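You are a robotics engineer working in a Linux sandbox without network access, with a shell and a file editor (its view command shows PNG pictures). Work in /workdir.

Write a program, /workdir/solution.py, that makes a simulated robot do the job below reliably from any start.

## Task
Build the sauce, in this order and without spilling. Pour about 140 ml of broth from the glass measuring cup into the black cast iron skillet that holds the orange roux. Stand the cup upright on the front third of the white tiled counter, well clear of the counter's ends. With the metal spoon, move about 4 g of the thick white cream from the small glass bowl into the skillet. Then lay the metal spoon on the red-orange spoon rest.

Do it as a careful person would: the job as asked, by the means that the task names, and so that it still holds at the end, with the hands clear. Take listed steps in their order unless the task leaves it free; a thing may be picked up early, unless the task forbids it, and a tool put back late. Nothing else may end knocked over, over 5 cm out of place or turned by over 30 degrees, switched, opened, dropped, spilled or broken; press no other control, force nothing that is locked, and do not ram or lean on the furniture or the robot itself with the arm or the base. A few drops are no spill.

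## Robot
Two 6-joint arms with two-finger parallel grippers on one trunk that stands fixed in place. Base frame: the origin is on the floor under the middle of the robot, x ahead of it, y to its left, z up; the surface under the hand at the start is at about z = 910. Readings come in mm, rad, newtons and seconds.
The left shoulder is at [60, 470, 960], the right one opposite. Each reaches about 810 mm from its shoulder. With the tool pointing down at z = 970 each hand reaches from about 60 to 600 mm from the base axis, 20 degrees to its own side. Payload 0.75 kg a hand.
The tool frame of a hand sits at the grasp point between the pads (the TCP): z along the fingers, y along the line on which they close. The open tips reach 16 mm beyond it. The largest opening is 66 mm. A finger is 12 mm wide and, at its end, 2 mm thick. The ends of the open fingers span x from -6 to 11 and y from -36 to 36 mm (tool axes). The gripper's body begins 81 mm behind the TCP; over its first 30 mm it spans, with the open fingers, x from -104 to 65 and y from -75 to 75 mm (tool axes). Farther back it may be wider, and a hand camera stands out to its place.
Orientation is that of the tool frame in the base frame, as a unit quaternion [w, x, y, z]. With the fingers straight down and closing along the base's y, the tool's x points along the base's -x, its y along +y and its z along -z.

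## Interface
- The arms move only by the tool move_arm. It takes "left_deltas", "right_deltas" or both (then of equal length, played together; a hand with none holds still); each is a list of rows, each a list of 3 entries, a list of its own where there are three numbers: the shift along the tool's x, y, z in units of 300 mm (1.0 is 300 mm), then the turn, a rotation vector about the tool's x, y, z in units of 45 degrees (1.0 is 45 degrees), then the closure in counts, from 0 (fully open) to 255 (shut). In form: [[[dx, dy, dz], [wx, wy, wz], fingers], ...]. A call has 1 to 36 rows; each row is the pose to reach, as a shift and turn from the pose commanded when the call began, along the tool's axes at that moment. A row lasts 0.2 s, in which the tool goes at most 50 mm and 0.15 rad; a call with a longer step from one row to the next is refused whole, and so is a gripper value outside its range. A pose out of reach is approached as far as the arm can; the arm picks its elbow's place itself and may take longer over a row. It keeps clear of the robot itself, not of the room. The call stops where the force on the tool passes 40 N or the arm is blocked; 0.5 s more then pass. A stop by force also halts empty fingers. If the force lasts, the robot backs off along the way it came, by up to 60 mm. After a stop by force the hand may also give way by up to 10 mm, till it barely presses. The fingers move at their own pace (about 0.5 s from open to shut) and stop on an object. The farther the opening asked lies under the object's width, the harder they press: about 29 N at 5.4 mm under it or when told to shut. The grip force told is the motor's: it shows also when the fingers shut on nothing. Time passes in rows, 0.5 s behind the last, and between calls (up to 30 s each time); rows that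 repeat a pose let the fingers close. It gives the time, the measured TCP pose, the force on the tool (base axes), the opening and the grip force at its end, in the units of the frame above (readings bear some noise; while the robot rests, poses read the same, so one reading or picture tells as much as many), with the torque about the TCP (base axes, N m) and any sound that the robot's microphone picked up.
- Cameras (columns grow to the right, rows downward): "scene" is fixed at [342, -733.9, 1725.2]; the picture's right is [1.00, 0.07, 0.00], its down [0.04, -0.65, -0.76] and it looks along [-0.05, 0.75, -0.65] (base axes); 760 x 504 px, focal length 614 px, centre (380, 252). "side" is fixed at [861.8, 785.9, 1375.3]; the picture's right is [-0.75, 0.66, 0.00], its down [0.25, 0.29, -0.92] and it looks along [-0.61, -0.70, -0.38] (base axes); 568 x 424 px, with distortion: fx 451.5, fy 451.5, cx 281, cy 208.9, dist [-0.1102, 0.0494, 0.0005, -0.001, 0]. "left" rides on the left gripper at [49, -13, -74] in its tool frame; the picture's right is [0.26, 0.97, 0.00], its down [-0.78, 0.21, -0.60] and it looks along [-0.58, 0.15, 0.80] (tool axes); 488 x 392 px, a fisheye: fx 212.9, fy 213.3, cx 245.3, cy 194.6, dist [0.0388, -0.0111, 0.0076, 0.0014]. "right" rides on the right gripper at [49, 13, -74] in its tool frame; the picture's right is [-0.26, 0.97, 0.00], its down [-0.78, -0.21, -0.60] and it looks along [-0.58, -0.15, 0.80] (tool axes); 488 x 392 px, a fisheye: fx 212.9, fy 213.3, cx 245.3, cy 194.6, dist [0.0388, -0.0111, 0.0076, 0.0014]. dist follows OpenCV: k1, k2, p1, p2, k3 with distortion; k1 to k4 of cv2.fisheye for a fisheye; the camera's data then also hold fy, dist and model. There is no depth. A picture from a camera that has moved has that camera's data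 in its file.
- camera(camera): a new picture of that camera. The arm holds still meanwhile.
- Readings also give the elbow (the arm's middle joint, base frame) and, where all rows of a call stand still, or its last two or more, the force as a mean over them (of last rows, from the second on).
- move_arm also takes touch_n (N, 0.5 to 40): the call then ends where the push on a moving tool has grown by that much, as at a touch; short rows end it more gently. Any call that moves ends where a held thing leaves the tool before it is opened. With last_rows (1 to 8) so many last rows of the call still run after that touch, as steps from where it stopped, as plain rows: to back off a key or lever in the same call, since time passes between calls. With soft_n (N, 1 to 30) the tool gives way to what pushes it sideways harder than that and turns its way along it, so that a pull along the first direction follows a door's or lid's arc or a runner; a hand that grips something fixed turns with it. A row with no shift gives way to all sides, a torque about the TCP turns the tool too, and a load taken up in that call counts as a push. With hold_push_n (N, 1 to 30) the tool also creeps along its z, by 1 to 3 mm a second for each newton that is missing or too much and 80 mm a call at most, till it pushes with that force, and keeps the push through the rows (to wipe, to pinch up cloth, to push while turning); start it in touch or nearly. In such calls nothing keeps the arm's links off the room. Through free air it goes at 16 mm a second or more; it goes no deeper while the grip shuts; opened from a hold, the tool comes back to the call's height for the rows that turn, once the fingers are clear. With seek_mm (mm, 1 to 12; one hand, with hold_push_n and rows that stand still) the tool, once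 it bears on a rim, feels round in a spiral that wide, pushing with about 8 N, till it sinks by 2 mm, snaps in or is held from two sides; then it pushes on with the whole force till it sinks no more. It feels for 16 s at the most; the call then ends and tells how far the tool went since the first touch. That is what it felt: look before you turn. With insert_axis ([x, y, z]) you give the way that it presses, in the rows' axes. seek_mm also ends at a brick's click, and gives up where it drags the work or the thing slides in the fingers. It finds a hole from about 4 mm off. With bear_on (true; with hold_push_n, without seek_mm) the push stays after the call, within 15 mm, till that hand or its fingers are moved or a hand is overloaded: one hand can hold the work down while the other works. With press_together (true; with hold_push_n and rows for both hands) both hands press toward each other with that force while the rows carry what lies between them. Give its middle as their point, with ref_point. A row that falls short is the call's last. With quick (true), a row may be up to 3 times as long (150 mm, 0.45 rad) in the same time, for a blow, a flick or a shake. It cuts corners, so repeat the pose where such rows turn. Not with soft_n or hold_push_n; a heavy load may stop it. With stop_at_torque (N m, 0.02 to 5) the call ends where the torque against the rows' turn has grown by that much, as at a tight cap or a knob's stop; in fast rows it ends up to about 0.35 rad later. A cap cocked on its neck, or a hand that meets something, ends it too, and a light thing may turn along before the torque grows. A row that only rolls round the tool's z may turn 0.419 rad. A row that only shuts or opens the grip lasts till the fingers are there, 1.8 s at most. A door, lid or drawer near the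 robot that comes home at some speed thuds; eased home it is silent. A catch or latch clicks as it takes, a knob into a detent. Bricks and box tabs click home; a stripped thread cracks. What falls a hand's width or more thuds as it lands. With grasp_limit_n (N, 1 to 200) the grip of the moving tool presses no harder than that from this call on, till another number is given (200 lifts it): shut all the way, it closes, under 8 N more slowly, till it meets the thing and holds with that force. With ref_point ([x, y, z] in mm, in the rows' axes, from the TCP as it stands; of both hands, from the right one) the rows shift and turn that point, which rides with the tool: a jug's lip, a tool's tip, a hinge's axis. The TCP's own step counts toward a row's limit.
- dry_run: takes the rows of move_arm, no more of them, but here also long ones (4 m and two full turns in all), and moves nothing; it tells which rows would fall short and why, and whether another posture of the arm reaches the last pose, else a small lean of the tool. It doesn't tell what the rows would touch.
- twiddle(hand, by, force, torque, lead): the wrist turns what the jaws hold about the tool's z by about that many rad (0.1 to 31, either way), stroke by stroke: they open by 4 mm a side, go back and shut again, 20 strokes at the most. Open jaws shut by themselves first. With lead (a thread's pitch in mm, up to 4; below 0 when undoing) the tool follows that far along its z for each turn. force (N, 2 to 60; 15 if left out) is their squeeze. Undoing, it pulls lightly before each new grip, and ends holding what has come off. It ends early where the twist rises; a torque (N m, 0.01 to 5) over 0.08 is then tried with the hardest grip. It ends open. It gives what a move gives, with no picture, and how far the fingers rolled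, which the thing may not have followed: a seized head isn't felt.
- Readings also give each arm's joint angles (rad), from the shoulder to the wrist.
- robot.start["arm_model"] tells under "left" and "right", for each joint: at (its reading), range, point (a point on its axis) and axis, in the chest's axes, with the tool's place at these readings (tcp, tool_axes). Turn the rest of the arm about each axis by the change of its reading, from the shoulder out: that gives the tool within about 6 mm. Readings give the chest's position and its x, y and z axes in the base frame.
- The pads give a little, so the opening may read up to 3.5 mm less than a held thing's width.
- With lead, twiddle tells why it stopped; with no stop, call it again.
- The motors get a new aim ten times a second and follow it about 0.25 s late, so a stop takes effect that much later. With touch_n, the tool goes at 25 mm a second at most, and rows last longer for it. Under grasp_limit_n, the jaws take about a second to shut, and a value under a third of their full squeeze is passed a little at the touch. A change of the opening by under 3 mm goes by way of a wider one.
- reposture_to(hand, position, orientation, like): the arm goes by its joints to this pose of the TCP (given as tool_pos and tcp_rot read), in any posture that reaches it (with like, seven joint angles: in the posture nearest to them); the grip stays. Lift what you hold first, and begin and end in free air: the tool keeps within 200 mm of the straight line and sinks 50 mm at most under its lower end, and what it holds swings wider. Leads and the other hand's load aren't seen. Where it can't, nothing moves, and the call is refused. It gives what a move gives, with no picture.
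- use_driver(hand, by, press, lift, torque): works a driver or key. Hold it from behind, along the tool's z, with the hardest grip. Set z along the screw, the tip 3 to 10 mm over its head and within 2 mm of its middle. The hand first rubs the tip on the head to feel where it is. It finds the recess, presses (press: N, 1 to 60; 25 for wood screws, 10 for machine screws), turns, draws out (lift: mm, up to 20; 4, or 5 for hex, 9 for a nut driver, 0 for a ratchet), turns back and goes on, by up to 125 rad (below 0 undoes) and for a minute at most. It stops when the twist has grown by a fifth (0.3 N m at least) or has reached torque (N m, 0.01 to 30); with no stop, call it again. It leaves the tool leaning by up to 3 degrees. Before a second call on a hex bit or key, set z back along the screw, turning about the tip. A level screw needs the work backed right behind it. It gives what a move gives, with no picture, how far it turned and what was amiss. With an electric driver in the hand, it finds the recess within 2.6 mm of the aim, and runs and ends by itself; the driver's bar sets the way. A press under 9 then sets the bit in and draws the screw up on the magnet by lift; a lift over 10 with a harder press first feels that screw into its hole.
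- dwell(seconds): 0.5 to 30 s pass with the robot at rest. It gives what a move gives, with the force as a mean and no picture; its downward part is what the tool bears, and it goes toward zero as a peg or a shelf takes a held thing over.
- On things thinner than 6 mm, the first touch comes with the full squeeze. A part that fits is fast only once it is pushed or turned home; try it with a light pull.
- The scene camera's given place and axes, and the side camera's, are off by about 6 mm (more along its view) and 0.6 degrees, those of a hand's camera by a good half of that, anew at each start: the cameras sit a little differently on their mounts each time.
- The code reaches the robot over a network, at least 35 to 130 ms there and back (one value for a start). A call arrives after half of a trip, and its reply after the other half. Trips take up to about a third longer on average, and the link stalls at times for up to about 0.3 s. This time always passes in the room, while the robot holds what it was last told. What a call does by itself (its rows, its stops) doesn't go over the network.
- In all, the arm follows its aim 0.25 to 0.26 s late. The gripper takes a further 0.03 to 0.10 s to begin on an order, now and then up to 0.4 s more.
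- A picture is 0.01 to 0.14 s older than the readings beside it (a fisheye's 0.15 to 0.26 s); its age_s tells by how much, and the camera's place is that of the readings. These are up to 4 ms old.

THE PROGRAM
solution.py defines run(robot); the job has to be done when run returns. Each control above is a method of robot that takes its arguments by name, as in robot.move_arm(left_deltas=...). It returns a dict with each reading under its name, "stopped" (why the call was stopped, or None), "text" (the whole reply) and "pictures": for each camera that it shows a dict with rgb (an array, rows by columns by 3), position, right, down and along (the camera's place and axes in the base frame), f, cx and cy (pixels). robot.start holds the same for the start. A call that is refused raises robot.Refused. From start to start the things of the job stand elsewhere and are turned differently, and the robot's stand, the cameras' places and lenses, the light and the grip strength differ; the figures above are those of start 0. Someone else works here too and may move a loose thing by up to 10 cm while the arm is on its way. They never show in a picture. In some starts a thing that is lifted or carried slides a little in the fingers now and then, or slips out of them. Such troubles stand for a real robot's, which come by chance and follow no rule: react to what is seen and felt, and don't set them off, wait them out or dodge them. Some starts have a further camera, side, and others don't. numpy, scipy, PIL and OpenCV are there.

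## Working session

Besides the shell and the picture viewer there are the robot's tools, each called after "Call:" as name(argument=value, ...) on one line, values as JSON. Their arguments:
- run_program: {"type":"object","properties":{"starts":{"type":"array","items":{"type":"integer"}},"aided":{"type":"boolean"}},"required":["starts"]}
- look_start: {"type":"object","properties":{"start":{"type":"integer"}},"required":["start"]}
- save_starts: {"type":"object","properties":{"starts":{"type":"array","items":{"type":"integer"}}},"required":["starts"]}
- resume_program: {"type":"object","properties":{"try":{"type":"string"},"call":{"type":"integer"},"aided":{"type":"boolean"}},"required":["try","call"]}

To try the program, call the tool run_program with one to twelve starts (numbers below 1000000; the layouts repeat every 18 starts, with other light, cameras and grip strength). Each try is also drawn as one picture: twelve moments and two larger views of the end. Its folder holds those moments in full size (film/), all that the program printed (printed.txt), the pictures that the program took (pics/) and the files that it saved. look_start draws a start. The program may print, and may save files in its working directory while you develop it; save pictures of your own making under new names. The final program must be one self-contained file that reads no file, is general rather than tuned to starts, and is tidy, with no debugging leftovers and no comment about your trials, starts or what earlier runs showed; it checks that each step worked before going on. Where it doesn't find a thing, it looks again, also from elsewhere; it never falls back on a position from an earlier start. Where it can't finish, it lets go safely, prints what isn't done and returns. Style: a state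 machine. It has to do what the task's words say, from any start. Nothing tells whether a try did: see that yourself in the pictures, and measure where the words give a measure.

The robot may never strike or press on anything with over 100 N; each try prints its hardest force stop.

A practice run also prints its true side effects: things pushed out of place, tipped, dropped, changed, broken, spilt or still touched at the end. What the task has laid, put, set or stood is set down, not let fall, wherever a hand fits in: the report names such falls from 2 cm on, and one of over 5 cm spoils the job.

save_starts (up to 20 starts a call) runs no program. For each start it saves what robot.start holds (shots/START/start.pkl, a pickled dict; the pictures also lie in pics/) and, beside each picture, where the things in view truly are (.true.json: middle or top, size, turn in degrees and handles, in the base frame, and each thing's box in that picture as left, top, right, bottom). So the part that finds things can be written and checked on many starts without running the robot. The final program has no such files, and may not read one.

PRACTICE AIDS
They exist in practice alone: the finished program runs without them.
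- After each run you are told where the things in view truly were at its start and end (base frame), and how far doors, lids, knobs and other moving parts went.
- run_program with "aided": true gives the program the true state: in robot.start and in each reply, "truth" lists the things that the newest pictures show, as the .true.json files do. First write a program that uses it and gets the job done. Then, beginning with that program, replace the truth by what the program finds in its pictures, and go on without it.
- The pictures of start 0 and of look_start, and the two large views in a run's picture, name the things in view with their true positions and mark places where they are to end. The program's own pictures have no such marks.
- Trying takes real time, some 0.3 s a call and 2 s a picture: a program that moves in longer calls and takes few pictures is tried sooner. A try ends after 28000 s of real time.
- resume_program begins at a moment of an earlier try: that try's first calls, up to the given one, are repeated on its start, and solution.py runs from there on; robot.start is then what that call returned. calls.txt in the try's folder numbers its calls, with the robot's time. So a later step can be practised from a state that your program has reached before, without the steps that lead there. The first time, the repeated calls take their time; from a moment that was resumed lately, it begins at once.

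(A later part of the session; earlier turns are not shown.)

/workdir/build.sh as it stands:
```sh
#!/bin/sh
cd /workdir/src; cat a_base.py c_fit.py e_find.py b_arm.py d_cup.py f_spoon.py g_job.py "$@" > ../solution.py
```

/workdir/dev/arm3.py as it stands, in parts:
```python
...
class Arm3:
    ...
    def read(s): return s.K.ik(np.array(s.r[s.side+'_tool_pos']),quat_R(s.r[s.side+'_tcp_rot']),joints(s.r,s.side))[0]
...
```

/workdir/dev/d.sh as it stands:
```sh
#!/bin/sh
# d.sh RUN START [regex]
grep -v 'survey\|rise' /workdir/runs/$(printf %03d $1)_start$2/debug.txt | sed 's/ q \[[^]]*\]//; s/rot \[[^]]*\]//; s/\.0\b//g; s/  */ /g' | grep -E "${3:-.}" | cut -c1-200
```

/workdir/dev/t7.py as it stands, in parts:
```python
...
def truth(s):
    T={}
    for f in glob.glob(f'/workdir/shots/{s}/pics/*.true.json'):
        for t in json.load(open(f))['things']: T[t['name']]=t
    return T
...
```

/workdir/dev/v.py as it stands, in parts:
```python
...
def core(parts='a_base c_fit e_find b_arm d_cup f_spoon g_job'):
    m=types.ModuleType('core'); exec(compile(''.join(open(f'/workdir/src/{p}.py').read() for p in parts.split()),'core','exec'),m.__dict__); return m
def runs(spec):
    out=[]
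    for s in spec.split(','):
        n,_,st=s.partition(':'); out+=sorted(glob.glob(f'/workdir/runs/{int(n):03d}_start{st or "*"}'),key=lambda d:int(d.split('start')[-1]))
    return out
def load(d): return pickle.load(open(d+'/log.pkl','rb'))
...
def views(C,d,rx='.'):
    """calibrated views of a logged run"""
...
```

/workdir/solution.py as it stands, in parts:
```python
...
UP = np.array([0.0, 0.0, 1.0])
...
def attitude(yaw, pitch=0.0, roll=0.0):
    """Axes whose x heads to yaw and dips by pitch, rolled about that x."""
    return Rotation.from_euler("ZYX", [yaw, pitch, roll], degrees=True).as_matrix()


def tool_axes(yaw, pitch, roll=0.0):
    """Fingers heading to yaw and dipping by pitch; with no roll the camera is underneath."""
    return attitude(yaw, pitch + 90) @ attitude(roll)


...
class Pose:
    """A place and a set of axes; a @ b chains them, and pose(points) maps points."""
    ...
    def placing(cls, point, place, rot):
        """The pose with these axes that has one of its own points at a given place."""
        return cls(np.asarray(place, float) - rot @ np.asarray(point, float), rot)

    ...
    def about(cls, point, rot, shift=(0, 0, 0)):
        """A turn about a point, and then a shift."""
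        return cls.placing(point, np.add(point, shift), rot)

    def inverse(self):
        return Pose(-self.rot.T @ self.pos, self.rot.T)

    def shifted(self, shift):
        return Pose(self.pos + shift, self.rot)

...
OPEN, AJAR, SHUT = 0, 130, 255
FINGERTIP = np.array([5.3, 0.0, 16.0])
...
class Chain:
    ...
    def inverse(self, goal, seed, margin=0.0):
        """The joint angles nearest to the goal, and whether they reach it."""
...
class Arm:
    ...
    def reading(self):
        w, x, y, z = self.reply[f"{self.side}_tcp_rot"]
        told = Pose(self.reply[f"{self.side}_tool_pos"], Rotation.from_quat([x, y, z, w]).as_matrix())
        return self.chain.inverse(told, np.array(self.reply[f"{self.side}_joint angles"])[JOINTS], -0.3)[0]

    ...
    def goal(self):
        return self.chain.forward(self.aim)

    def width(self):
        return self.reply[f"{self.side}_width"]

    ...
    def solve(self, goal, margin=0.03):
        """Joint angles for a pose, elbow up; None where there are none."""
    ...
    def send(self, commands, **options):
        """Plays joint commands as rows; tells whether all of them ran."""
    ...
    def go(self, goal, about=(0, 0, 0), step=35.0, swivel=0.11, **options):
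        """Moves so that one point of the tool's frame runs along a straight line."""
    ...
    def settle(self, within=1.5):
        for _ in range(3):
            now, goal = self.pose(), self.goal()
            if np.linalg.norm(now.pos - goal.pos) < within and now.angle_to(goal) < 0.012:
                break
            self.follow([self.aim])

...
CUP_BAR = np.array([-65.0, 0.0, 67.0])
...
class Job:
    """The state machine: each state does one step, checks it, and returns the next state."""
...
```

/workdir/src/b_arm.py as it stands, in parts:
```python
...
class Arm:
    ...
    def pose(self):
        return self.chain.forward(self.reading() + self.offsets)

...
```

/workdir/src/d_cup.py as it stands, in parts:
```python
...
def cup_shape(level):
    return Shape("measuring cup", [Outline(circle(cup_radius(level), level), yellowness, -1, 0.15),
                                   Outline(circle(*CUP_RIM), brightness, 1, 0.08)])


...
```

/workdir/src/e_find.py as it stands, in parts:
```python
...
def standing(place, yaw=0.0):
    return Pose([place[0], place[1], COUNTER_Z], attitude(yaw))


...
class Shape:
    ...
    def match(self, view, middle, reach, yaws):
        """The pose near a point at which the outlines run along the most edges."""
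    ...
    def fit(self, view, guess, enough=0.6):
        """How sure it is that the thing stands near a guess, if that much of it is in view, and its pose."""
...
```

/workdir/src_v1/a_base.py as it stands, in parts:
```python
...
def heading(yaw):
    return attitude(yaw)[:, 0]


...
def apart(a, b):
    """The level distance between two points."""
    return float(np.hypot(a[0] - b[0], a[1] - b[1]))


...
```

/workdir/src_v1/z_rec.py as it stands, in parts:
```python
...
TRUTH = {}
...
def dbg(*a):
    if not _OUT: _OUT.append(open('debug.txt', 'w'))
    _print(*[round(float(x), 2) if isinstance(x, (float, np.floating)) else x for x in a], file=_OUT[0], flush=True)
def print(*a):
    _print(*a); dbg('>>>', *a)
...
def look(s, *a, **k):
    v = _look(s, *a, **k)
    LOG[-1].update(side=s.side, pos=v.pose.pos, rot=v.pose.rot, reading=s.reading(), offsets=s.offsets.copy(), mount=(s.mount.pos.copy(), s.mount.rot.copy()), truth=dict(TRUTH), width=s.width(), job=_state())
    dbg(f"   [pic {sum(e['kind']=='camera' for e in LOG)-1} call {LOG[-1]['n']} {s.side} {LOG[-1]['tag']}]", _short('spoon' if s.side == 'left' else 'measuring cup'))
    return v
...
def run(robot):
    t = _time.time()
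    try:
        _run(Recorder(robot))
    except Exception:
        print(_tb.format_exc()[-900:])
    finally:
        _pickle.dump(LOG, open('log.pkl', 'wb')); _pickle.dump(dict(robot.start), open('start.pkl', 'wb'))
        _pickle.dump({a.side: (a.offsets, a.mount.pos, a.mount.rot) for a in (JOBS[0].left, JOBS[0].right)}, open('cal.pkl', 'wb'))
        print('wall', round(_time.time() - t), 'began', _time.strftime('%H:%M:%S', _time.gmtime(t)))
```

View /workdir/dev/m1.png

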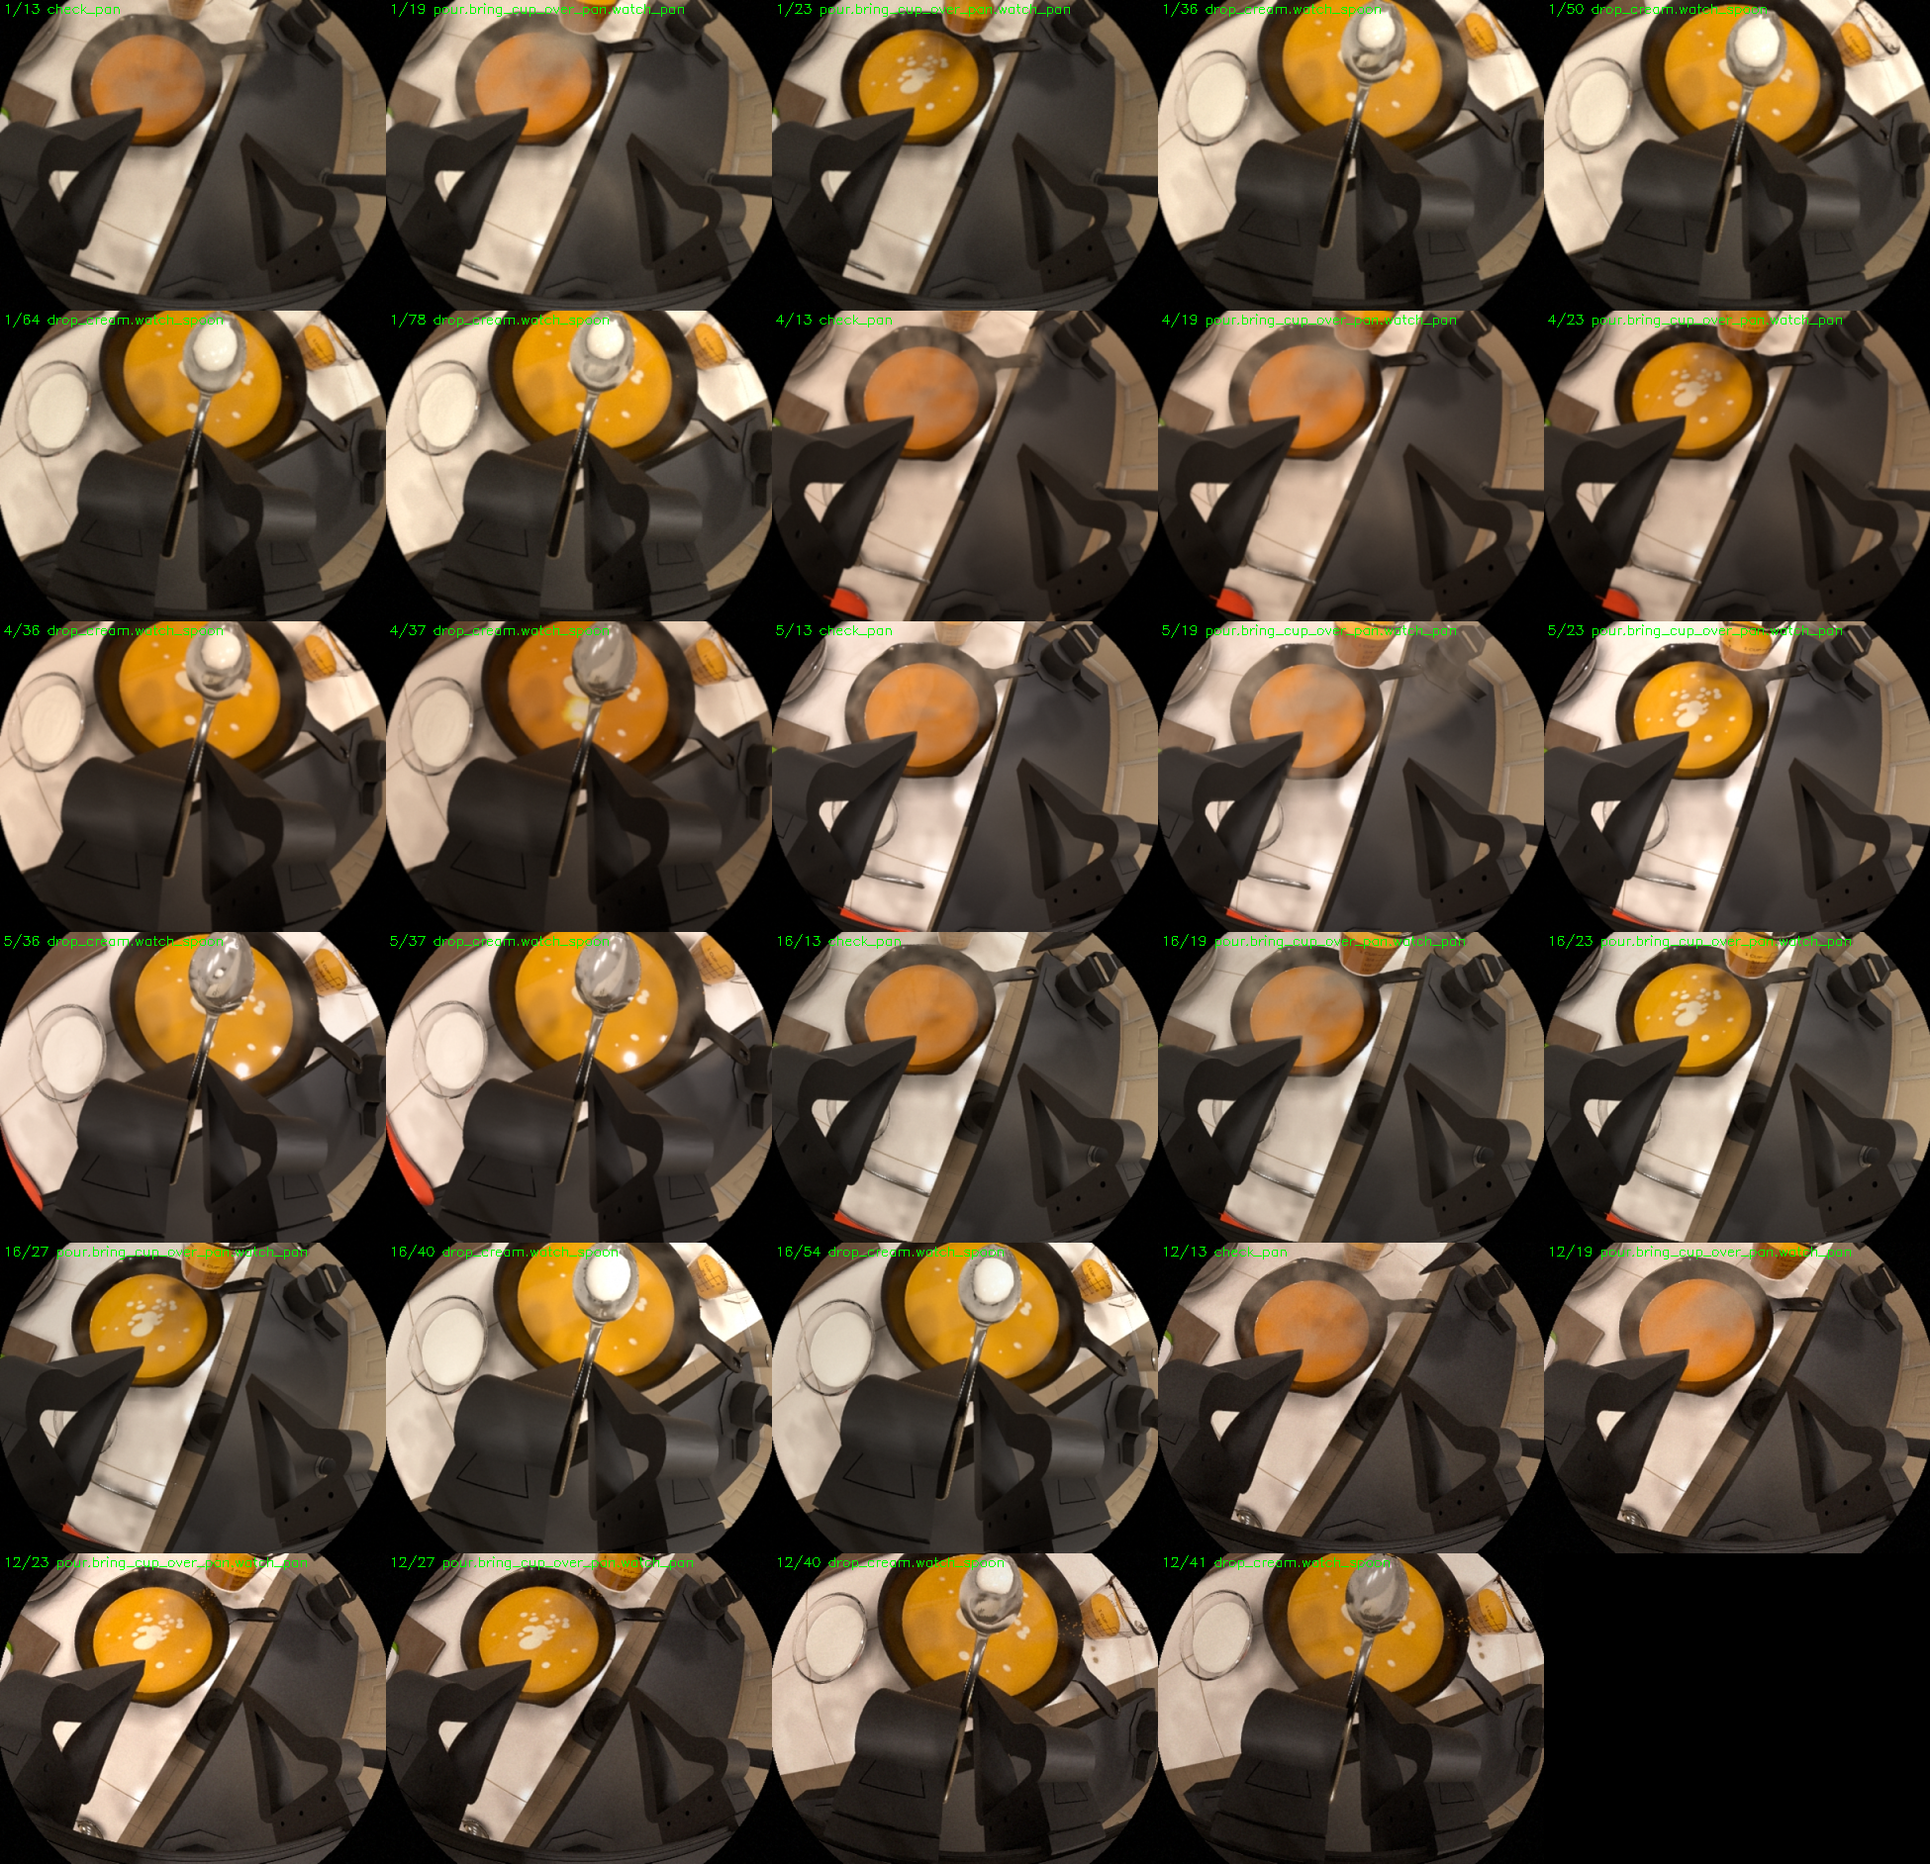

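```bash
cd /workdir; for s in 16 1 4 5 12; do echo == $s; dev/d.sh 26 $s | grep -A400 'ml of broth' | grep -E '^(spoon|load|dip|>>>)|pic.*watch_spoon' | sed 's/\[pic \([0-9]*\) call \([0-9]*\) left/\1 \2/' | awk '/^ /{printf "%s ", $0; next} {print}' | cut -c1-150; done; python dev/v.py 26:16 'l:.*watch_spoon' 6 1.3 140 0 380 260
```

```text
== 16
>>> 154 ml of broth are poured, and the cup stands upright.
 36 95 take_spoon.watch_spoon] ([362, 188, 933], -6, 3, 923) spoon 0.88 5.8 [94.26 0.36 15.53] -0.6
 37 98 scoop.watch_spoon] ([371, 90, 1028], -26, 14, 996) spoon 0.81 5.8 [94.04 0.54 16.24] -1
load 0
 38 100 scoop.dip.watch_spoon] ([370, 87, 999], -26, 31, 942) spoon 0.92 5.8 [94.07 0.74 16.31] -1.14
dip 9 -6.1
 39 105 scoop.watch_spoon] ([374, 88, 1019], -26, 13, 988) spoon 0.92 5.8 [94.13 0.81 16.08] -0.95
load 7.87
 40 107 drop_cream.watch_spoon] ([328, -50, 1022], -38, 6, 1003) spoon 0.87 5.8 [92.95 0.39 13.85] 0.22
>>> drop_cream: the skillet is not seen
 50 141 take_spoon.watch_spoon] ([362, 188, 934], -7, 4, 924) spoon 0.7 5.8 [94.99 0.34 14.76] -0.21
 51 144 scoop.watch_spoon] ([370, 90, 1023], -26, 14, 991) spoon 0.84 5.8 [94.74 0.28 14.76] -0.27
load 7.19
 52 146 scoop.dip.watch_spoon] ([370, 88, 997], -26, 30, 941) spoon 0.78 5.8 [95.04 0.23 14.07] 0.02
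dip 9 -3.63
 53 154 scoop.watch_spoon] ([372, 89, 1022], -26, 14, 990) spoon 0.93 5.8 [94.94 0.41 14.06] -0.05
load 6.56
 54 156 drop_cream.watch_spoon] ([327, -52, 1023], -38, 5, 1006) spoon 0.87 5.8 [92.23 0.25 7.33] 3.71
>>> drop_cream: the skillet is not seen
 64 189 take_spoon.watch_spoon] ([361, 187, 937], -7, 5, 926) spoon 0.8 5.8 [94.64 0.83 14.43] -0
 65 192 scoop.watch_spoon] ([369, 88, 1024], -26, 14, 992) spoon 0.88 5.8 [94.45 1.01 14.57] -0.05
load 5.78
 66 194 scoop.dip.watch_spoon] ([367, 89, 998], -27, 33, 940) spoon 0.79 5.8 [91.97 0.57 8.48] 3.22
dip 9 -4.24
 67 202 scoop.watch_spoon] ([370, 88, 1024], -26, 14, 993) spoon 0.91 5.8 [91.88 -0. 7.99] 3.45
load 1.27
>>> drop_cream: the left arm was stopped (stopped in row 9 (left hand): the held thing left the tool; the commanded pose is now the measured one)
>>> take_spoon: the spoon is not seen
>>> take_spoon: the spoon is not seen
>>> take_spoon: the spoon is not seen
>>> take_spoon: the spoon is not seen
>>> Not done: the cream is not in the skillet; the spoon is not on its rest.
>>> wall 2753 began 16:36:12
== 1
>>> 149 ml of broth are poured, and the cup stands upright.
 32 83 take_spoon.watch_spoon] ([366, 381, 933], -3, 1, 923) spoon 0.81 5.6 [93.42 -0.36 14.73] -0.31
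 33 86 scoop.watch_spoon] ([317, 229, 1025], -16, 14, 993) spoon 0.73 5.6 [93.36 -0.36 15.04] -0.71
load 0
 34 88 scoop.dip.watch_spoon] ([317, 229, 1000], -16, 31, 944) spoon 0.81 5.6 [93.29 -0.32 15.38] -1.09
dip 9 -6.59
 35 96 scoop.watch_spoon] ([320, 227, 1022], -16, 13, 992) spoon 0.85 5.6 [93.21 -0.49 14.83] -0.76
load 3.48
 36 98 drop_cream.watch_spoon] ([273, 86, 1017], -35, 7, 995) spoon 0.84 5.6 [93.35 -0.43 14.64] -0.76
>>> drop_cream: the skillet is not seen
 46 129 take_spoon.watch_spoon] ([363, 381, 933], -2, 3, 922) spoon 0.77 5.6 [94.34 0.29 13.19] 0.58
 47 132 scoop.watch_spoon] ([315, 228, 1021], -17, 12, 993) spoon 0.79 5.6 [91.43 -0.08 6.9 ] 4.06
load 3.36
 48 134 scoop.dip.watch_spoon] ([316, 228, 998], -17, 29, 944) spoon 0.68 5.6 [91.43 0.53 7.86] 3.48
dip 9 -7.69
 49 140 scoop.watch_spoon] ([320, 229, 1018], -16, 14, 987) spoon 0.86 5.6 [91.33 0.13 6.45] 4.17
load 10.26
 50 142 drop_cream.watch_spoon] ([274, 85, 1015], -35, 9, 992) spoon 0.77 5.6 [91.43 0.17 6.38] 4.02
>>> drop_cream: the skillet is not seen
 60 176 take_spoon.watch_spoon] ([364, 380, 934], -2, 0, 925) spoon 0.55 5.6 [93.85 -0.01 13.08] 0.08
 61 179 scoop.watch_spoon] ([321, 229, 1025], -16, 14, 993) spoon 0.88 5.6 [93.72 -0.22 12.83] 0.1
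load 8.59
 62 181 scoop.dip.watch_spoon] ([318, 228, 998], -16, 30, 944) spoon 0.73 5.6 [93.75 0.41 14.02] -0.66
dip 9 -7.03
 63 186 scoop.watch_spoon] ([320, 230, 1018], -16, 13, 988) spoon 0.88 5.6 [93.63 -0.04 12.75] -0
load 8.17
 64 188 drop_cream.watch_spoon] ([274, 87, 1016], -35, 8, 994) spoon 0.85 5.6 [93.8 0.04 12.76] -0.13
>>> drop_cream: the skillet is not seen
 74 221 take_spoon.watch_spoon] ([366, 380, 936], -2, 1, 926) spoon 0.6 5.9 [94.8 -1.14 14.78] -0.71
 75 224 scoop.watch_spoon] ([317, 230, 1025], -17, 13, 994) spoon 0.89 5.9 [94.6 -1.14 14.43] -0.55
load 7.85
 76 226 scoop.dip.watch_spoon] ([316, 228, 1000], -16, 30, 945) spoon 0.68 5.9 [94.53 -0.43 15.66] -1.25
dip 9 -7.09
 77 231 scoop.watch_spoon] ([319, 229, 1022], -16, 13, 992) spoon 0.82 5.9 [94.6 -0.58 14.19] -0.42
load 4.16
 78 233 drop_cream.watch_spoon] ([274, 86, 1016], -35, 7, 995) spoon 0.84 5.9 [94.67 -0.48 14.03] -0.45
>>> drop_cream: the skillet is not seen
>>> Not done: the cream is not in the skillet; the spoon is not on its rest.
>>> wall 1655 began 16:36:22
== 4
>>> 139 ml of broth are poured, and the cup stands upright.
 32 87 take_spoon.watch_spoon] ([298, 334, 934], 4, 4, 923) spoon 0.84 5.9 [95.41 -0.01 13.48] 0.59
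 33 90 scoop.watch_spoon] ([317, 228, 1025], -16, 15, 991) spoon 0.7 5.9 [95.23 -0.01 13.78] 0.35
load 0
 34 92 scoop.dip.watch_spoon] ([317, 229, 997], -16, 29, 943) spoon 0.92 5.9 [95.33 0.27 13.86] 0.23
dip 9 -7.82
 35 97 scoop.watch_spoon] ([318, 229, 1021], -16, 14, 989) spoon 0.82 5.9 [95.19 0.35 13.87] 0.22
load 3.97
 36 99 drop_cream.watch_spoon] ([275, 84, 1018], -35, 6, 999) spoon 0.78 5.7 [93.62 -0.16 10.97] 1.72
load 3.99
 37 102 drop_cream.watch_spoon] ([282, 80, 1022], -35, 5, 1005) spoon 0.83 5.7 [93.46 -0.51 10.34] 1.94
>>> 4 g of cream are in the skillet.
 38 106 lay_spoon.watch_spoon] ([387, 523, 1049], -133, 0, 1040) spoon 0.84 5.7 [93.7 -0.68 9.29] 2.43
 39 108 lay_spoon.watch_spoon] ([388, 522, 966], -134, 1, 956) spoon 0.72 5.7 [93.63 -0.59 9.63] 2.26
>>> The sauce is built.
>>> wall 1146 began 16:36:20
== 5
>>> 140 ml of broth are poured, and the cup stands upright.
 32 86 take_spoon.watch_spoon] ([346, 223, 935], 4, 1, 925) spoon 0.92 5.8 [95.73 -0.91 15.37] -0.65
 33 89 scoop.watch_spoon] ([321, 141, 1025], -27, 14, 994) spoon 0.79 5.8 [95.7 -0.9 15.73] -0.94
load 0
 34 91 scoop.dip.watch_spoon] ([320, 140, 999], -27, 31, 943) spoon 0.91 5.8 [95.8 -0.71 15.46] -0.95
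dip 9 -6.04
 35 98 scoop.watch_spoon] ([322, 138, 1023], -27, 13, 994) spoon 0.87 6 [95.7 -0.61 15.31] -0.87
load 0
 36 100 drop_cream.watch_spoon] ([295, -8, 1022], -40, 7, 1000) spoon 0.92 6 [95.7 -0.39 15.42] -1.04
load 0
 37 103 drop_cream.watch_spoon] ([290, -11, 1021], -41, 4, 1006) spoon 0.95 6 [95.69 -0.68 15.25] -1.01
>>> 3 g of cream are in the skillet.
 38 107 lay_spoon.watch_spoon] ([313, 370, 1051], 172, 2, 1040) spoon 0.93 6 [95.81 -0.85 14.52] -0.65
 39 109 lay_spoon.watch_spoon] ([313, 369, 966], 172, 1, 955) spoon 0.85 6 [95.72 -0.85 14.82] -0.87
>>> The sauce is built.
>>> wall 1032 began 16:36:23
== 12
>>> 152 ml of broth are poured, and the cup stands upright.
 36 96 take_spoon.watch_spoon] ([386, 421, 933], 164, 1, 923) spoon 0.96 5.9 [94.79 -0.07 15.55] -0.69
 37 101 scoop.watch_spoon] ([364, 270, 1028], -7, 14, 997) spoon 0.79 5.9 [94.78 -0. 15.3 ] -0.67
load 0.05
 38 103 scoop.dip.watch_spoon] ([367, 269, 995], -7, 30, 940) spoon 0.9 5.9 [94.84 0.09 15.61] -0.95
dip 9 -5.5
 39 111 scoop.watch_spoon] ([365, 268, 1022], -8, 13, 993) spoon 0.9 5.9 [94.86 -0.95 14.51] -0.42
load 3.6
 40 113 drop_cream.watch_spoon] ([324, 125, 1022], -27, 7, 1001) spoon 0.75 5.9 [94.8 -0.82 14.67] -0.56
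load 3.53
 41 116 drop_cream.watch_spoon] ([323, 123, 1026], -28, 4, 1011) spoon 0.97 5.9 [94.66 -1.01 14.58] -0.51
>>> 3.5 g of cream are in the skillet.
 42 121 lay_spoon.watch_spoon] ([406, 535, 1054], 0, 1, 1044) spoon 0.91 5.9 [94.74 -1.11 13.73] -0.08
 43 123 lay_spoon.watch_spoon] ([406, 538, 972], 0, 0, 963) spoon 0.83 5.9 [94.69 -1.02 14.31] -0.41
>>> The sauce is built.
>>> wall 1198 began 16:37:12
```

View /workdir/dev/m1.png

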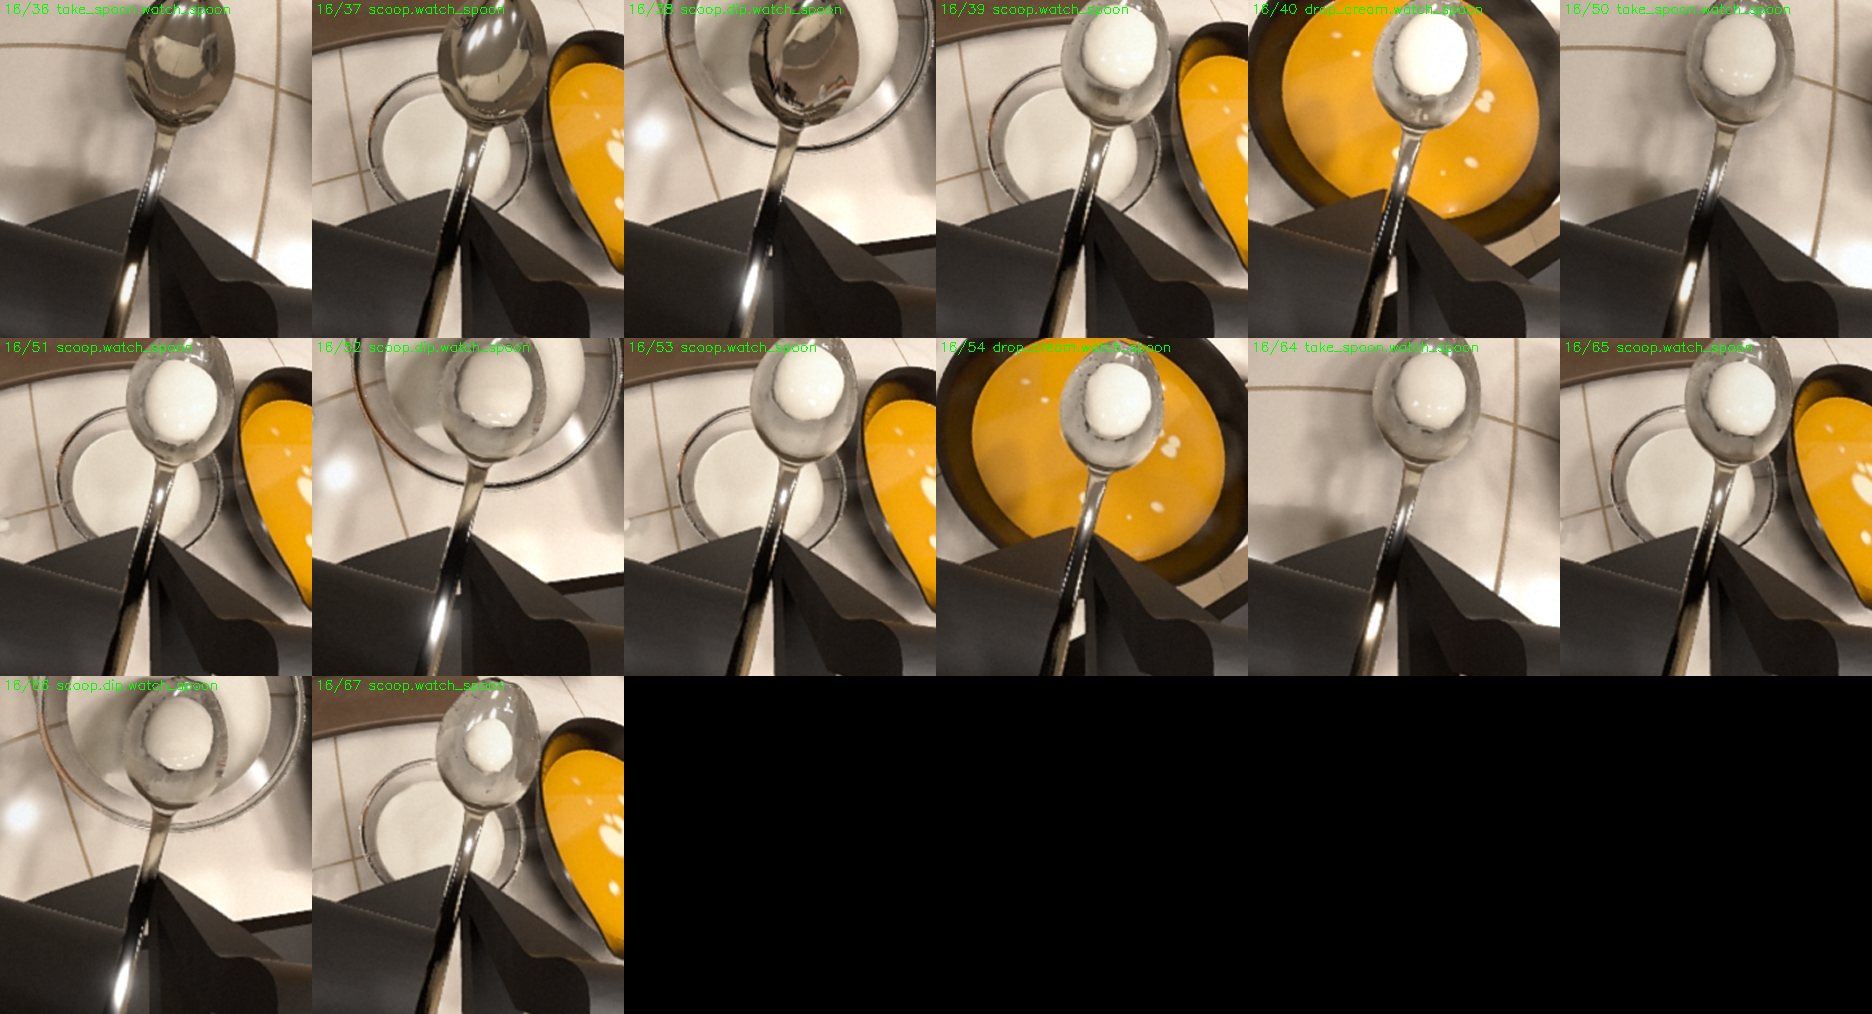

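```bash
cd /workdir/dev; cat > t25.py <<'E'
from v import *
C=core()
def tp(v,n):
    t=v.truth[n]; c=np.array(t['centre'][:2]); y=t['yaw']
    if n=='measuring cup': y+=180; c=c+8*C.heading(y)[:2]
    if n=='cast iron skillet': c=c-66*C.heading(y)[:2]
    if n=='spoon rest': y+=90
    return C.standing(c,y)
if __name__=='__main__':
  for d in runs('26'):
    V=views(C,d,'.')
    print(d[-8:],'R',np.degrees(V[6].arm.offsets),V[6].arm.mount.pos,'L',np.degrees(V[0].arm.offsets),V[0].arm.mount.pos)
    for v in V[:17]:
        out=[]
        for n,s in(('measuring cup',C.cup_shape(73.3)),('cast iron skillet',C.PAN)):
            if n not in v.truth: continue
            T=tp(v,n)
            if C.apart(T.pos,v.pose.pos)>260: continue
            g=s.fit(v,s.match(v,T.pos,24,[0]),.4)
            if g.sureness>.45: out.append(f"{n[:4]} {g.sureness:.2f} {np.round(g.pose.pos-T.pos,0)}")
        if out: print('   ',v.e['side'][0],v.name[:22].ljust(22),np.round(v.angles,1),*out)
E
python t25.py
```

```text
6_start1 R [-0.24 -0.11 -0.11  2.86  0.7   1.68] [ 47.03  11.34 -72.33] L [-0.18 -0.06 -0.06 -0.56 -0.35  0.85] [ 51.4  -11.97 -76.46]
    l 1/2 find_spoon.survey  [ 0.9  0.3  0.9 -0.   1.9  0.7] cast 0.66 [-1.  3.  0.]
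    l 1/3 find_spoon.survey  [0.6 0.1 1.4 0.7 1.4 0.9] cast 0.63 [0. 2. 1.]
    r 1/6 find_cup.survey    [ 0.2 -0.2  1.4  0.   1.8 -0. ] meas 0.51 [-3.  7.  2.]
    r 1/7 find_cup.survey    [ 1.  -0.2  1.7 -0.8  1.5  0.5] meas 0.45 [-6.  7.  2.]
    r 1/8 find_cup.survey    [ 0.9  0.3  0.9 -0.   1.9  0.7] meas 0.73 [-3. 10.  1.] cast 0.70 [-10.   2.  -1.]
    r 1/9 find_cup.survey    [0.6 0.1 1.4 0.7 1.4 0.9] meas 0.54 [-4. 10. -0.] cast 0.79 [-12.   1.  -1.]
    r 1/10 find_cup.survey   [ 0.5 -0.4  1.9  0.1  0.8  2.7] meas 0.71 [ 0. 13.  0.]
    r 1/11 find_cup.survey   [ 0.4 -0.1  1.3  0.   1.9  1.8] meas 0.90 [-0. 12. -0.]
    r 1/12 check_pan         [ 0.9 -0.1  1.7  0.3  0.9  2.5] cast 0.66 [-9.  2. -3.]
    l 1/13 check_pan         [ 0.9 -0.3  1.9  0.4  0.9  2.5] cast 0.70 [4. 1. 2.]
    r 1/14 check_cup         [ 0.7 -0.1  1.6  0.1  1.3  2.7] meas 0.90 [-1. 11. -0.]
    r 1/15 take_cup          [ 0.7 -0.5  2.2  0.   0.9  3. ] meas 0.55 [-2.  7.  1.]
    r 1/16 take_cup          [ 0.7 -0.4  2.2  0.   0.7  2.9] meas 0.51 [-1.  8. -0.]
6_start4 R [-0.33 -0.13 -0.13  1.74  0.8   1.05] [ 45.63  16.77 -74.77] L [ 0.   -0.28 -0.28 -0.29 -0.23 -0.85] [ 47.34 -12.68 -71.3 ]
    l 4/2 find_spoon.survey  [ 0.9  0.3  0.9 -0.   1.9  0.7] cast 0.65 [-1.  3.  2.]
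    l 4/3 find_spoon.survey  [0.6 0.1 1.4 0.7 1.4 0.9] cast 0.63 [-1.  1.  3.]
    r 4/6 find_cup.survey    [ 0.2 -0.2  1.5  0.   1.8 -0. ] meas 0.46 [-3.  6.  1.]
    r 4/7 find_cup.survey    [ 1.  -0.2  1.7 -0.8  1.5  0.5] meas 0.53 [ 1.  6. -1.]
    r 4/8 find_cup.survey    [ 0.9  0.3  0.9 -0.   1.9  0.7] meas 0.64 [-1.  6. -1.] cast 0.63 [-8. -2.  1.]
    r 4/9 find_cup.survey    [0.6 0.1 1.4 0.7 1.4 0.9] meas 0.64 [-0.  7. -0.] cast 0.76 [-8. -1.  2.]
    r 4/10 find_cup.survey   [ 0.5 -0.4  1.9  0.1  0.8  2.7] meas 0.59 [0. 9. 0.]
    r 4/11 find_cup.survey   [ 0.4 -0.1  1.3  0.   1.9  1.8] meas 0.71 [-1.  8. -0.]
    r 4/12 check_pan         [ 1.  -0.1  1.7  0.3  0.9  2.6] cast 0.61 [-8.  1.  0.]
    l 4/13 check_pan         [ 0.9 -0.3  1.8  0.4  0.9  2.6] cast 0.73 [1. 1. 2.]
    r 4/14 check_cup         [ 0.7 -0.1  1.6  0.1  1.3  2.7] meas 0.88 [1. 8. 2.]
    r 4/15 take_cup          [ 0.7 -0.5  2.2  0.   0.9  3. ] meas 0.50 [-1.  6.  3.]
    r 4/16 take_cup          [ 0.7 -0.4  2.2  0.   0.7  3. ] meas 0.46 [-0.  6.  3.]
6_start5 R [ 0.52  0.    0.   -2.24  0.26  2.04] [ 40.09   8.96 -65.55] L [-0.39 -0.06 -0.06  1.46  2.51  0.56] [ 50.94 -14.41 -73.06]
    l 5/3 find_spoon.survey  [0.6 0.1 1.4 0.7 1.4 0.9] cast 0.45 [-13.   1.  -1.]
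    r 5/6 find_cup.survey    [ 0.2 -0.2  1.5  0.   1.8 -0. ] meas 0.62 [2. 2. 0.]
    r 5/8 find_cup.survey    [ 0.9  0.3  0.9 -0.   1.9  0.7] cast 0.76 [-5. -5. -2.]
    r 5/9 find_cup.survey    [0.6 0.1 1.4 0.7 1.4 0.9] cast 0.68 [-4. -4. -0.]
    r 5/10 find_cup.survey   [ 0.5 -0.4  1.9  0.1  0.8  2.7] meas 0.91 [5. 4. 2.] cast 0.76 [ 0. -5.  0.]
    r 5/11 find_cup.survey   [ 0.4 -0.1  1.3 -0.   1.9  1.8] meas 0.91 [ 3.  4. -0.]
    r 5/12 check_pan         [ 0.8 -0.4  2.   0.4  0.9  2.5] cast 0.67 [-3. -3.  1.]
    l 5/13 check_pan         [1.  0.  1.5 0.3 0.9 2.6] cast 0.73 [-10.  -3.  -1.]
    r 5/14 check_cup         [ 0.4 -0.2  1.8  0.2  1.3  2.7] meas 0.90 [5. 4. 0.]
    r 5/15 take_cup          [ 0.1 -0.6  2.3  0.4  1.1  2.4] meas 0.52 [ 2. -0.  4.]
    r 5/16 take_cup          [ 0.2 -0.5  2.3  0.4  0.9  2.4] meas 0.47 [5. 3. 2.]
6_start9 R [ 0.61 -0.34 -0.34 -0.29  1.52  1.8 ] [ 47.55  13.99 -69.66] L [ 0.04 -0.27 -0.27  0.04 -1.96  2.07] [ 53.57 -12.83 -79.52]
    l 9/1 find_spoon.survey  [ 1.  -0.2  1.7 -0.8  1.5  0.5] cast 0.71 [5. 3. 0.]
    l 9/2 find_spoon.survey  [ 0.9  0.3  0.9 -0.   1.9  0.7] cast 0.79 [5. 0. 2.]
    l 9/3 find_spoon.survey  [0.6 0.1 1.4 0.7 1.4 0.9] cast 0.79 [ 4. -1.  2.]
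    l 9/4 find_spoon.survey  [ 0.5 -0.4  1.9  0.1  0.8  2.7] cast 0.66 [9. 0. 1.]
    r 9/7 find_cup.survey    [ 1.  -0.2  1.7 -0.8  1.5  0.5] meas 0.46 [-6.  2.  4.]
    r 9/8 find_cup.survey    [ 0.9  0.3  0.8 -0.   1.9  0.7] meas 0.72 [-4.  5.  1.] cast 0.58 [-11.  -3.   2.]
    r 9/9 find_cup.survey    [0.6 0.1 1.4 0.7 1.4 0.9] meas 0.67 [-5.  7.  2.] cast 0.65 [-12.  -2.   3.]
    r 9/10 find_cup.survey   [ 0.5 -0.4  1.9  0.1  0.8  2.7] meas 0.57 [-2. 10.  2.]
    r 9/12 check_pan         [1.  0.  1.6 0.3 0.9 2.6] cast 0.60 [-11.  -2.   2.]
    l 9/13 check_pan         [ 0.8 -0.4  2.   0.4  1.   2.5] cast 0.72 [6. 0. 2.]
    r 9/14 check_cup         [0.7 0.  1.5 0.1 1.3 2.7] meas 0.89 [-3.  7.  3.]
_start12 R [-0.49 -0.14 -0.14  2.58  0.    3.28] [ 48.4   12.77 -78.59] L [-0.09  0.05  0.05  0.49  0.65  0.24] [ 50.12 -14.19 -77.  ]
    l 12/1 find_spoon.survey [ 1.  -0.2  1.7 -0.8  1.5  0.5] cast 0.46 [-11.   4.   2.]
    l 12/2 find_spoon.survey [ 0.9  0.3  0.9 -0.   1.9  0.7] cast 0.79 [-7.  0. -1.]
    l 12/3 find_spoon.survey [0.6 0.1 1.4 0.7 1.4 0.9] cast 0.80 [-7. -1. -0.]
    l 12/4 find_spoon.survey [ 0.5 -0.4  1.9  0.   0.8  2.7] cast 0.68 [-4.  4. -1.]
    r 12/7 find_cup.survey   [ 1.  -0.2  1.7 -0.8  1.5  0.5] meas 0.55 [-2.  5.  0.]
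    r 12/8 find_cup.survey   [ 0.9  0.3  0.9 -0.   1.9  0.7] meas 0.61 [ 0.  9. -1.] cast 0.56 [-8. -0.  0.]
    r 12/9 find_cup.survey   [0.6 0.1 1.4 0.7 1.4 0.9] meas 0.73 [ 0. 10.  0.] cast 0.67 [-7.  0.  0.]
    r 12/10 find_cup.survey  [ 0.5 -0.4  1.9  0.1  0.8  2.7] meas 0.60 [ 3. 10.  2.]
    r 12/12 check_pan        [0.9 0.1 1.5 0.3 0.9 2.5] cast 0.58 [-5.  3.  1.]
    l 12/13 check_pan        [ 0.8 -0.3  1.9  0.4  0.9  2.6] cast 0.73 [-4. -0. -1.]
    r 12/14 check_cup        [0.7 0.2 1.3 0.1 1.4 2.7] meas 0.89 [ 3. 11.  2.]
    r 12/15 take_cup         [ 0.7 -0.2  2.   0.   0.9  3. ] meas 0.60 [ 4. 10.  1.]
    r 12/16 take_cup         [ 0.7 -0.1  2.   0.   0.7  3. ] meas 0.54 [ 5. 10.  1.]
_start16 R [-0.56 -0.1  -0.1   2.76  0.6  -1.32] [ 52.37  11.81 -73.73] L [-1.09 -0.11 -0.11  4.33 -2.1   2.29] [ 47.75 -13.37 -73.3 ]
    r 16/6 find_cup.survey   [ 0.2 -0.2  1.4 -0.   1.8 -0. ] meas 0.54 [ 1.  7. -1.]
    r 16/7 find_cup.survey   [ 1.  -0.2  1.7 -0.8  1.5  0.5] meas 0.55 [-3. 10.  0.] cast 0.64 [-7. -1. -3.]
    r 16/8 find_cup.survey   [ 0.9  0.3  0.9 -0.   1.9  0.7] meas 0.61 [-4. 13.  0.] cast 0.80 [-8.  2. -2.]
    r 16/9 find_cup.survey   [0.6 0.1 1.3 0.7 1.4 0.9] cast 0.64 [-9.  2. -1.]
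    r 16/10 find_cup.survey  [ 0.5 -0.4  1.9  0.1  0.8  2.7] meas 0.72 [ 2. 10. -0.] cast 0.83 [-4.  1. -0.]
    r 16/11 find_cup.survey  [ 0.4 -0.1  1.3 -0.   1.9  1.8] meas 0.74 [2. 9. 0.] cast 0.77 [-5.  0. -1.]
    r 16/12 check_pan        [ 0.7 -0.4  2.   0.3  0.9  2.6] cast 0.70 [-5.  2. -1.]
    l 16/13 check_pan        [1.  0.3 1.2 0.2 1.  2.6] cast 0.69 [ 0. -7. -1.]
    r 16/14 check_cup        [ 0.3 -0.2  1.8  0.1  1.3  2.7] meas 0.87 [ 3.  9. -1.]
    r 16/15 take_cup         [-0.1 -0.4  2.2  0.4  1.1  2.2] meas 0.48 [0. 7. 2.]
    r 16/16 take_cup         [ 0.  -0.4  2.2  0.4  0.9  2.2] meas 0.55 [ 4. 10.  0.]
```

```bash
cd /workdir; cat > dev/snap.py <<'E'
"""snap.py RUN START CALL : job state after that call, for resume_program"""
import sys,os,pickle,types,numpy as np
run,st,call=int(sys.argv[1]),int(sys.argv[2]),int(sys.argv[3])
d=f'/workdir/runs/{run:03d}_start{st}'
src=open(d+'/solution.py').read().split('# ================================================================ development wrapper')[0]
m=types.ModuleType('old'); m.dbg=lambda *a:None; exec(compile(src,'old','exec'),m.__dict__)
L=pickle.load(open(d+'/log.pkl','rb'))
class Stop(BaseException): pass
class Rep:
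    class Refused(Exception): pass
    def __init__(s): s.start=pickle.load(open(d+'/start.pkl','rb')); s.n=0
    def __getattr__(s,name):
        def f(**kw):
            if s.n==call: raise Stop
            e=L[s.n]; assert e['kind']==name,(s.n,name,e['kind']); s.n+=1; return e['r']
        return f
r=Rep(); j=m.Job(r)
try: j.run()
except Stop: pass
def enc(v):
    return ('POSE',v.pos,v.rot) if isinstance(v,m.Pose) else v
out=dict(start=r.start,job={k:enc(v) for k,v in j.__dict__.items() if k not in('robot','left','right')},arms={})
for a in (j.left,j.right):
    o={k:enc(v) for k,v in a.__dict__.items() if k not in('robot','chain')}; o['aim']=a.reading()+a.offsets; o['limits']=(a.chain.low,a.chain.high); out['arms'][a.side]=o
T={}
for e in L[:call]:
    for t in e['r'].get('truth') or []: T[t['name']]=t
out['truth']=T; out['time']=L[call-1]['r']['time']
os.makedirs('/workdir/dev/snaps',exist_ok=True)
pickle.dump(out,open(f"/workdir/dev/snaps/{run}_{st}_{call}.pkl",'wb')); print('saved',out['time'],L[call-1]['tag'],L[call-1]['kind'])
E
cat > src/z_res.py <<'E'


def resumed(robot):
    import glob
    S = [_pickle.load(open(f, 'rb')) for f in glob.glob('/workdir/dev/snaps/*.pkl')]
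    s = min(S, key=lambda s: abs(s['time'] - robot.start['time']))
    dbg('snapshot', s['time'], robot.start['time'])
    dec = lambda v: Pose(v[1], v[2]) if isinstance(v, tuple) and len(v) == 3 and isinstance(v[0], str) and v[0] == 'POSE' else v
    now, robot.start = robot.start, s['start']
    job = Job(robot)
    job.__dict__.update({k: dec(v) for k, v in s['job'].items()})
    for a in (job.left, job.right):
        o = dict(s['arms'][a.side]); a.chain.low, a.chain.high = o.pop('limits')
        a.__dict__.update({k: dec(v) for k, v in o.items()})
    TRUTH.update({k: v for k, v in s['truth'].items() if k in _NAMES})
    global START
    START = s['start']
    return job
def _run(robot):
    experiment(resumed(robot))
E
sed -i "s/_pickle.dump(dict(robot.start), open('start.pkl', 'wb'))/_pickle.dump(dict(globals().get('START') or robot.start), open('start.pkl', 'wb'))/" src/z_rec.py
cat > src/x3.py <<'E'


VARIANTS = [(60, 34), (60, 39), (60, 45), (57, 34), (57, 39), (57, 45), (54, 36), (54, 42), (54, 48), (51, 42), (51, 48)]
def experiment(self):
    arm = self.right
    def true_cup():
        t = TRUTH['measuring cup']; y = t['yaw'] + 180
        return standing(np.array(t['centre'][:2]) + 17 * heading(y)[:2], y)
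    err = self.cup.pos - true_cup().pos
    print('err', err)
    first = True
    for pitch, z in VARIANTS:
        c = true_cup().shifted(err)
        G = Pose.placing(FINGERTIP, [-(37.5 + 0.108 * z + 5.3 * np.sin(np.radians(pitch))) + 6, 0, z], tool_axes(0, pitch, 180))
        grasp = lambda s, back=0: c @ Pose.about(CUP_BAR, attitude(s)) @ G @ Pose([0, 0, -back])
        for s in range(0, 30):
            qs = [arm.solve(grasp(s, b), 0.05) for b in (0, 45)]
            if all(q is not None and q[5] > 0 for q in qs): break
        arm.grip = 130
        if first: arm.go(grasp(s, 100)); first = False
        arm.go(grasp(s, 45)); arm.settle(2)
        arm.go(grasp(s), step=12, learn=False)
        arm.grip = SHUT; arm.send([arm.commanded] * 6, grasp_limit_n=200)
        arm.look()
        out = [f'p{pitch} z{z} s{s} tip {np.round(true_cup().shifted(err).inverse()(arm.pose()(FINGERTIP)), 1)} w{arm.width()} F{arm.reply["right_gripper_force"]}']
        home = arm.goal()
        arm.go(home.shifted(28 * UP), step=10, learn=False)
        for limit in (200, 13, 8, 5, 3):
            arm.send([arm.commanded] * 4, grasp_limit_n=limit)
            t = TRUTH['measuring cup']
            out.append(f"{limit}:{t['tilt']}/{arm.width()}")
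            if t['tilt'] >= 9: break
        print(' '.join(out))
        arm.go(home.shifted(-5 * heading(c.yaw)), step=10, learn=False)
        arm.grip = 130; arm.send([arm.commanded] * 4, grasp_limit_n=200)
        arm.go(arm.goal() @ Pose([0, 0, -45]))
E
python dev/snap.py 26 9 32 && ./build.sh z_rec.py z_res.py x3.py; sed -n 30,34p runs/026_start9/calls.txt | cut -c1-200
```

```text
30 49.1 s camera
31 51.1 s move_arm
32 51.2 s camera
33 58.8 s move_arm
34 60.6 s move_armTraceback (most recent call last):
  File "/workdir/dev/snap.py", line 28, in <module>
    out['truth']=T; out['time']=L[call-1]['r']['time']
                                ~~~~~~~~~~~~~~^^^^^^^^
KeyError: 'time'
```

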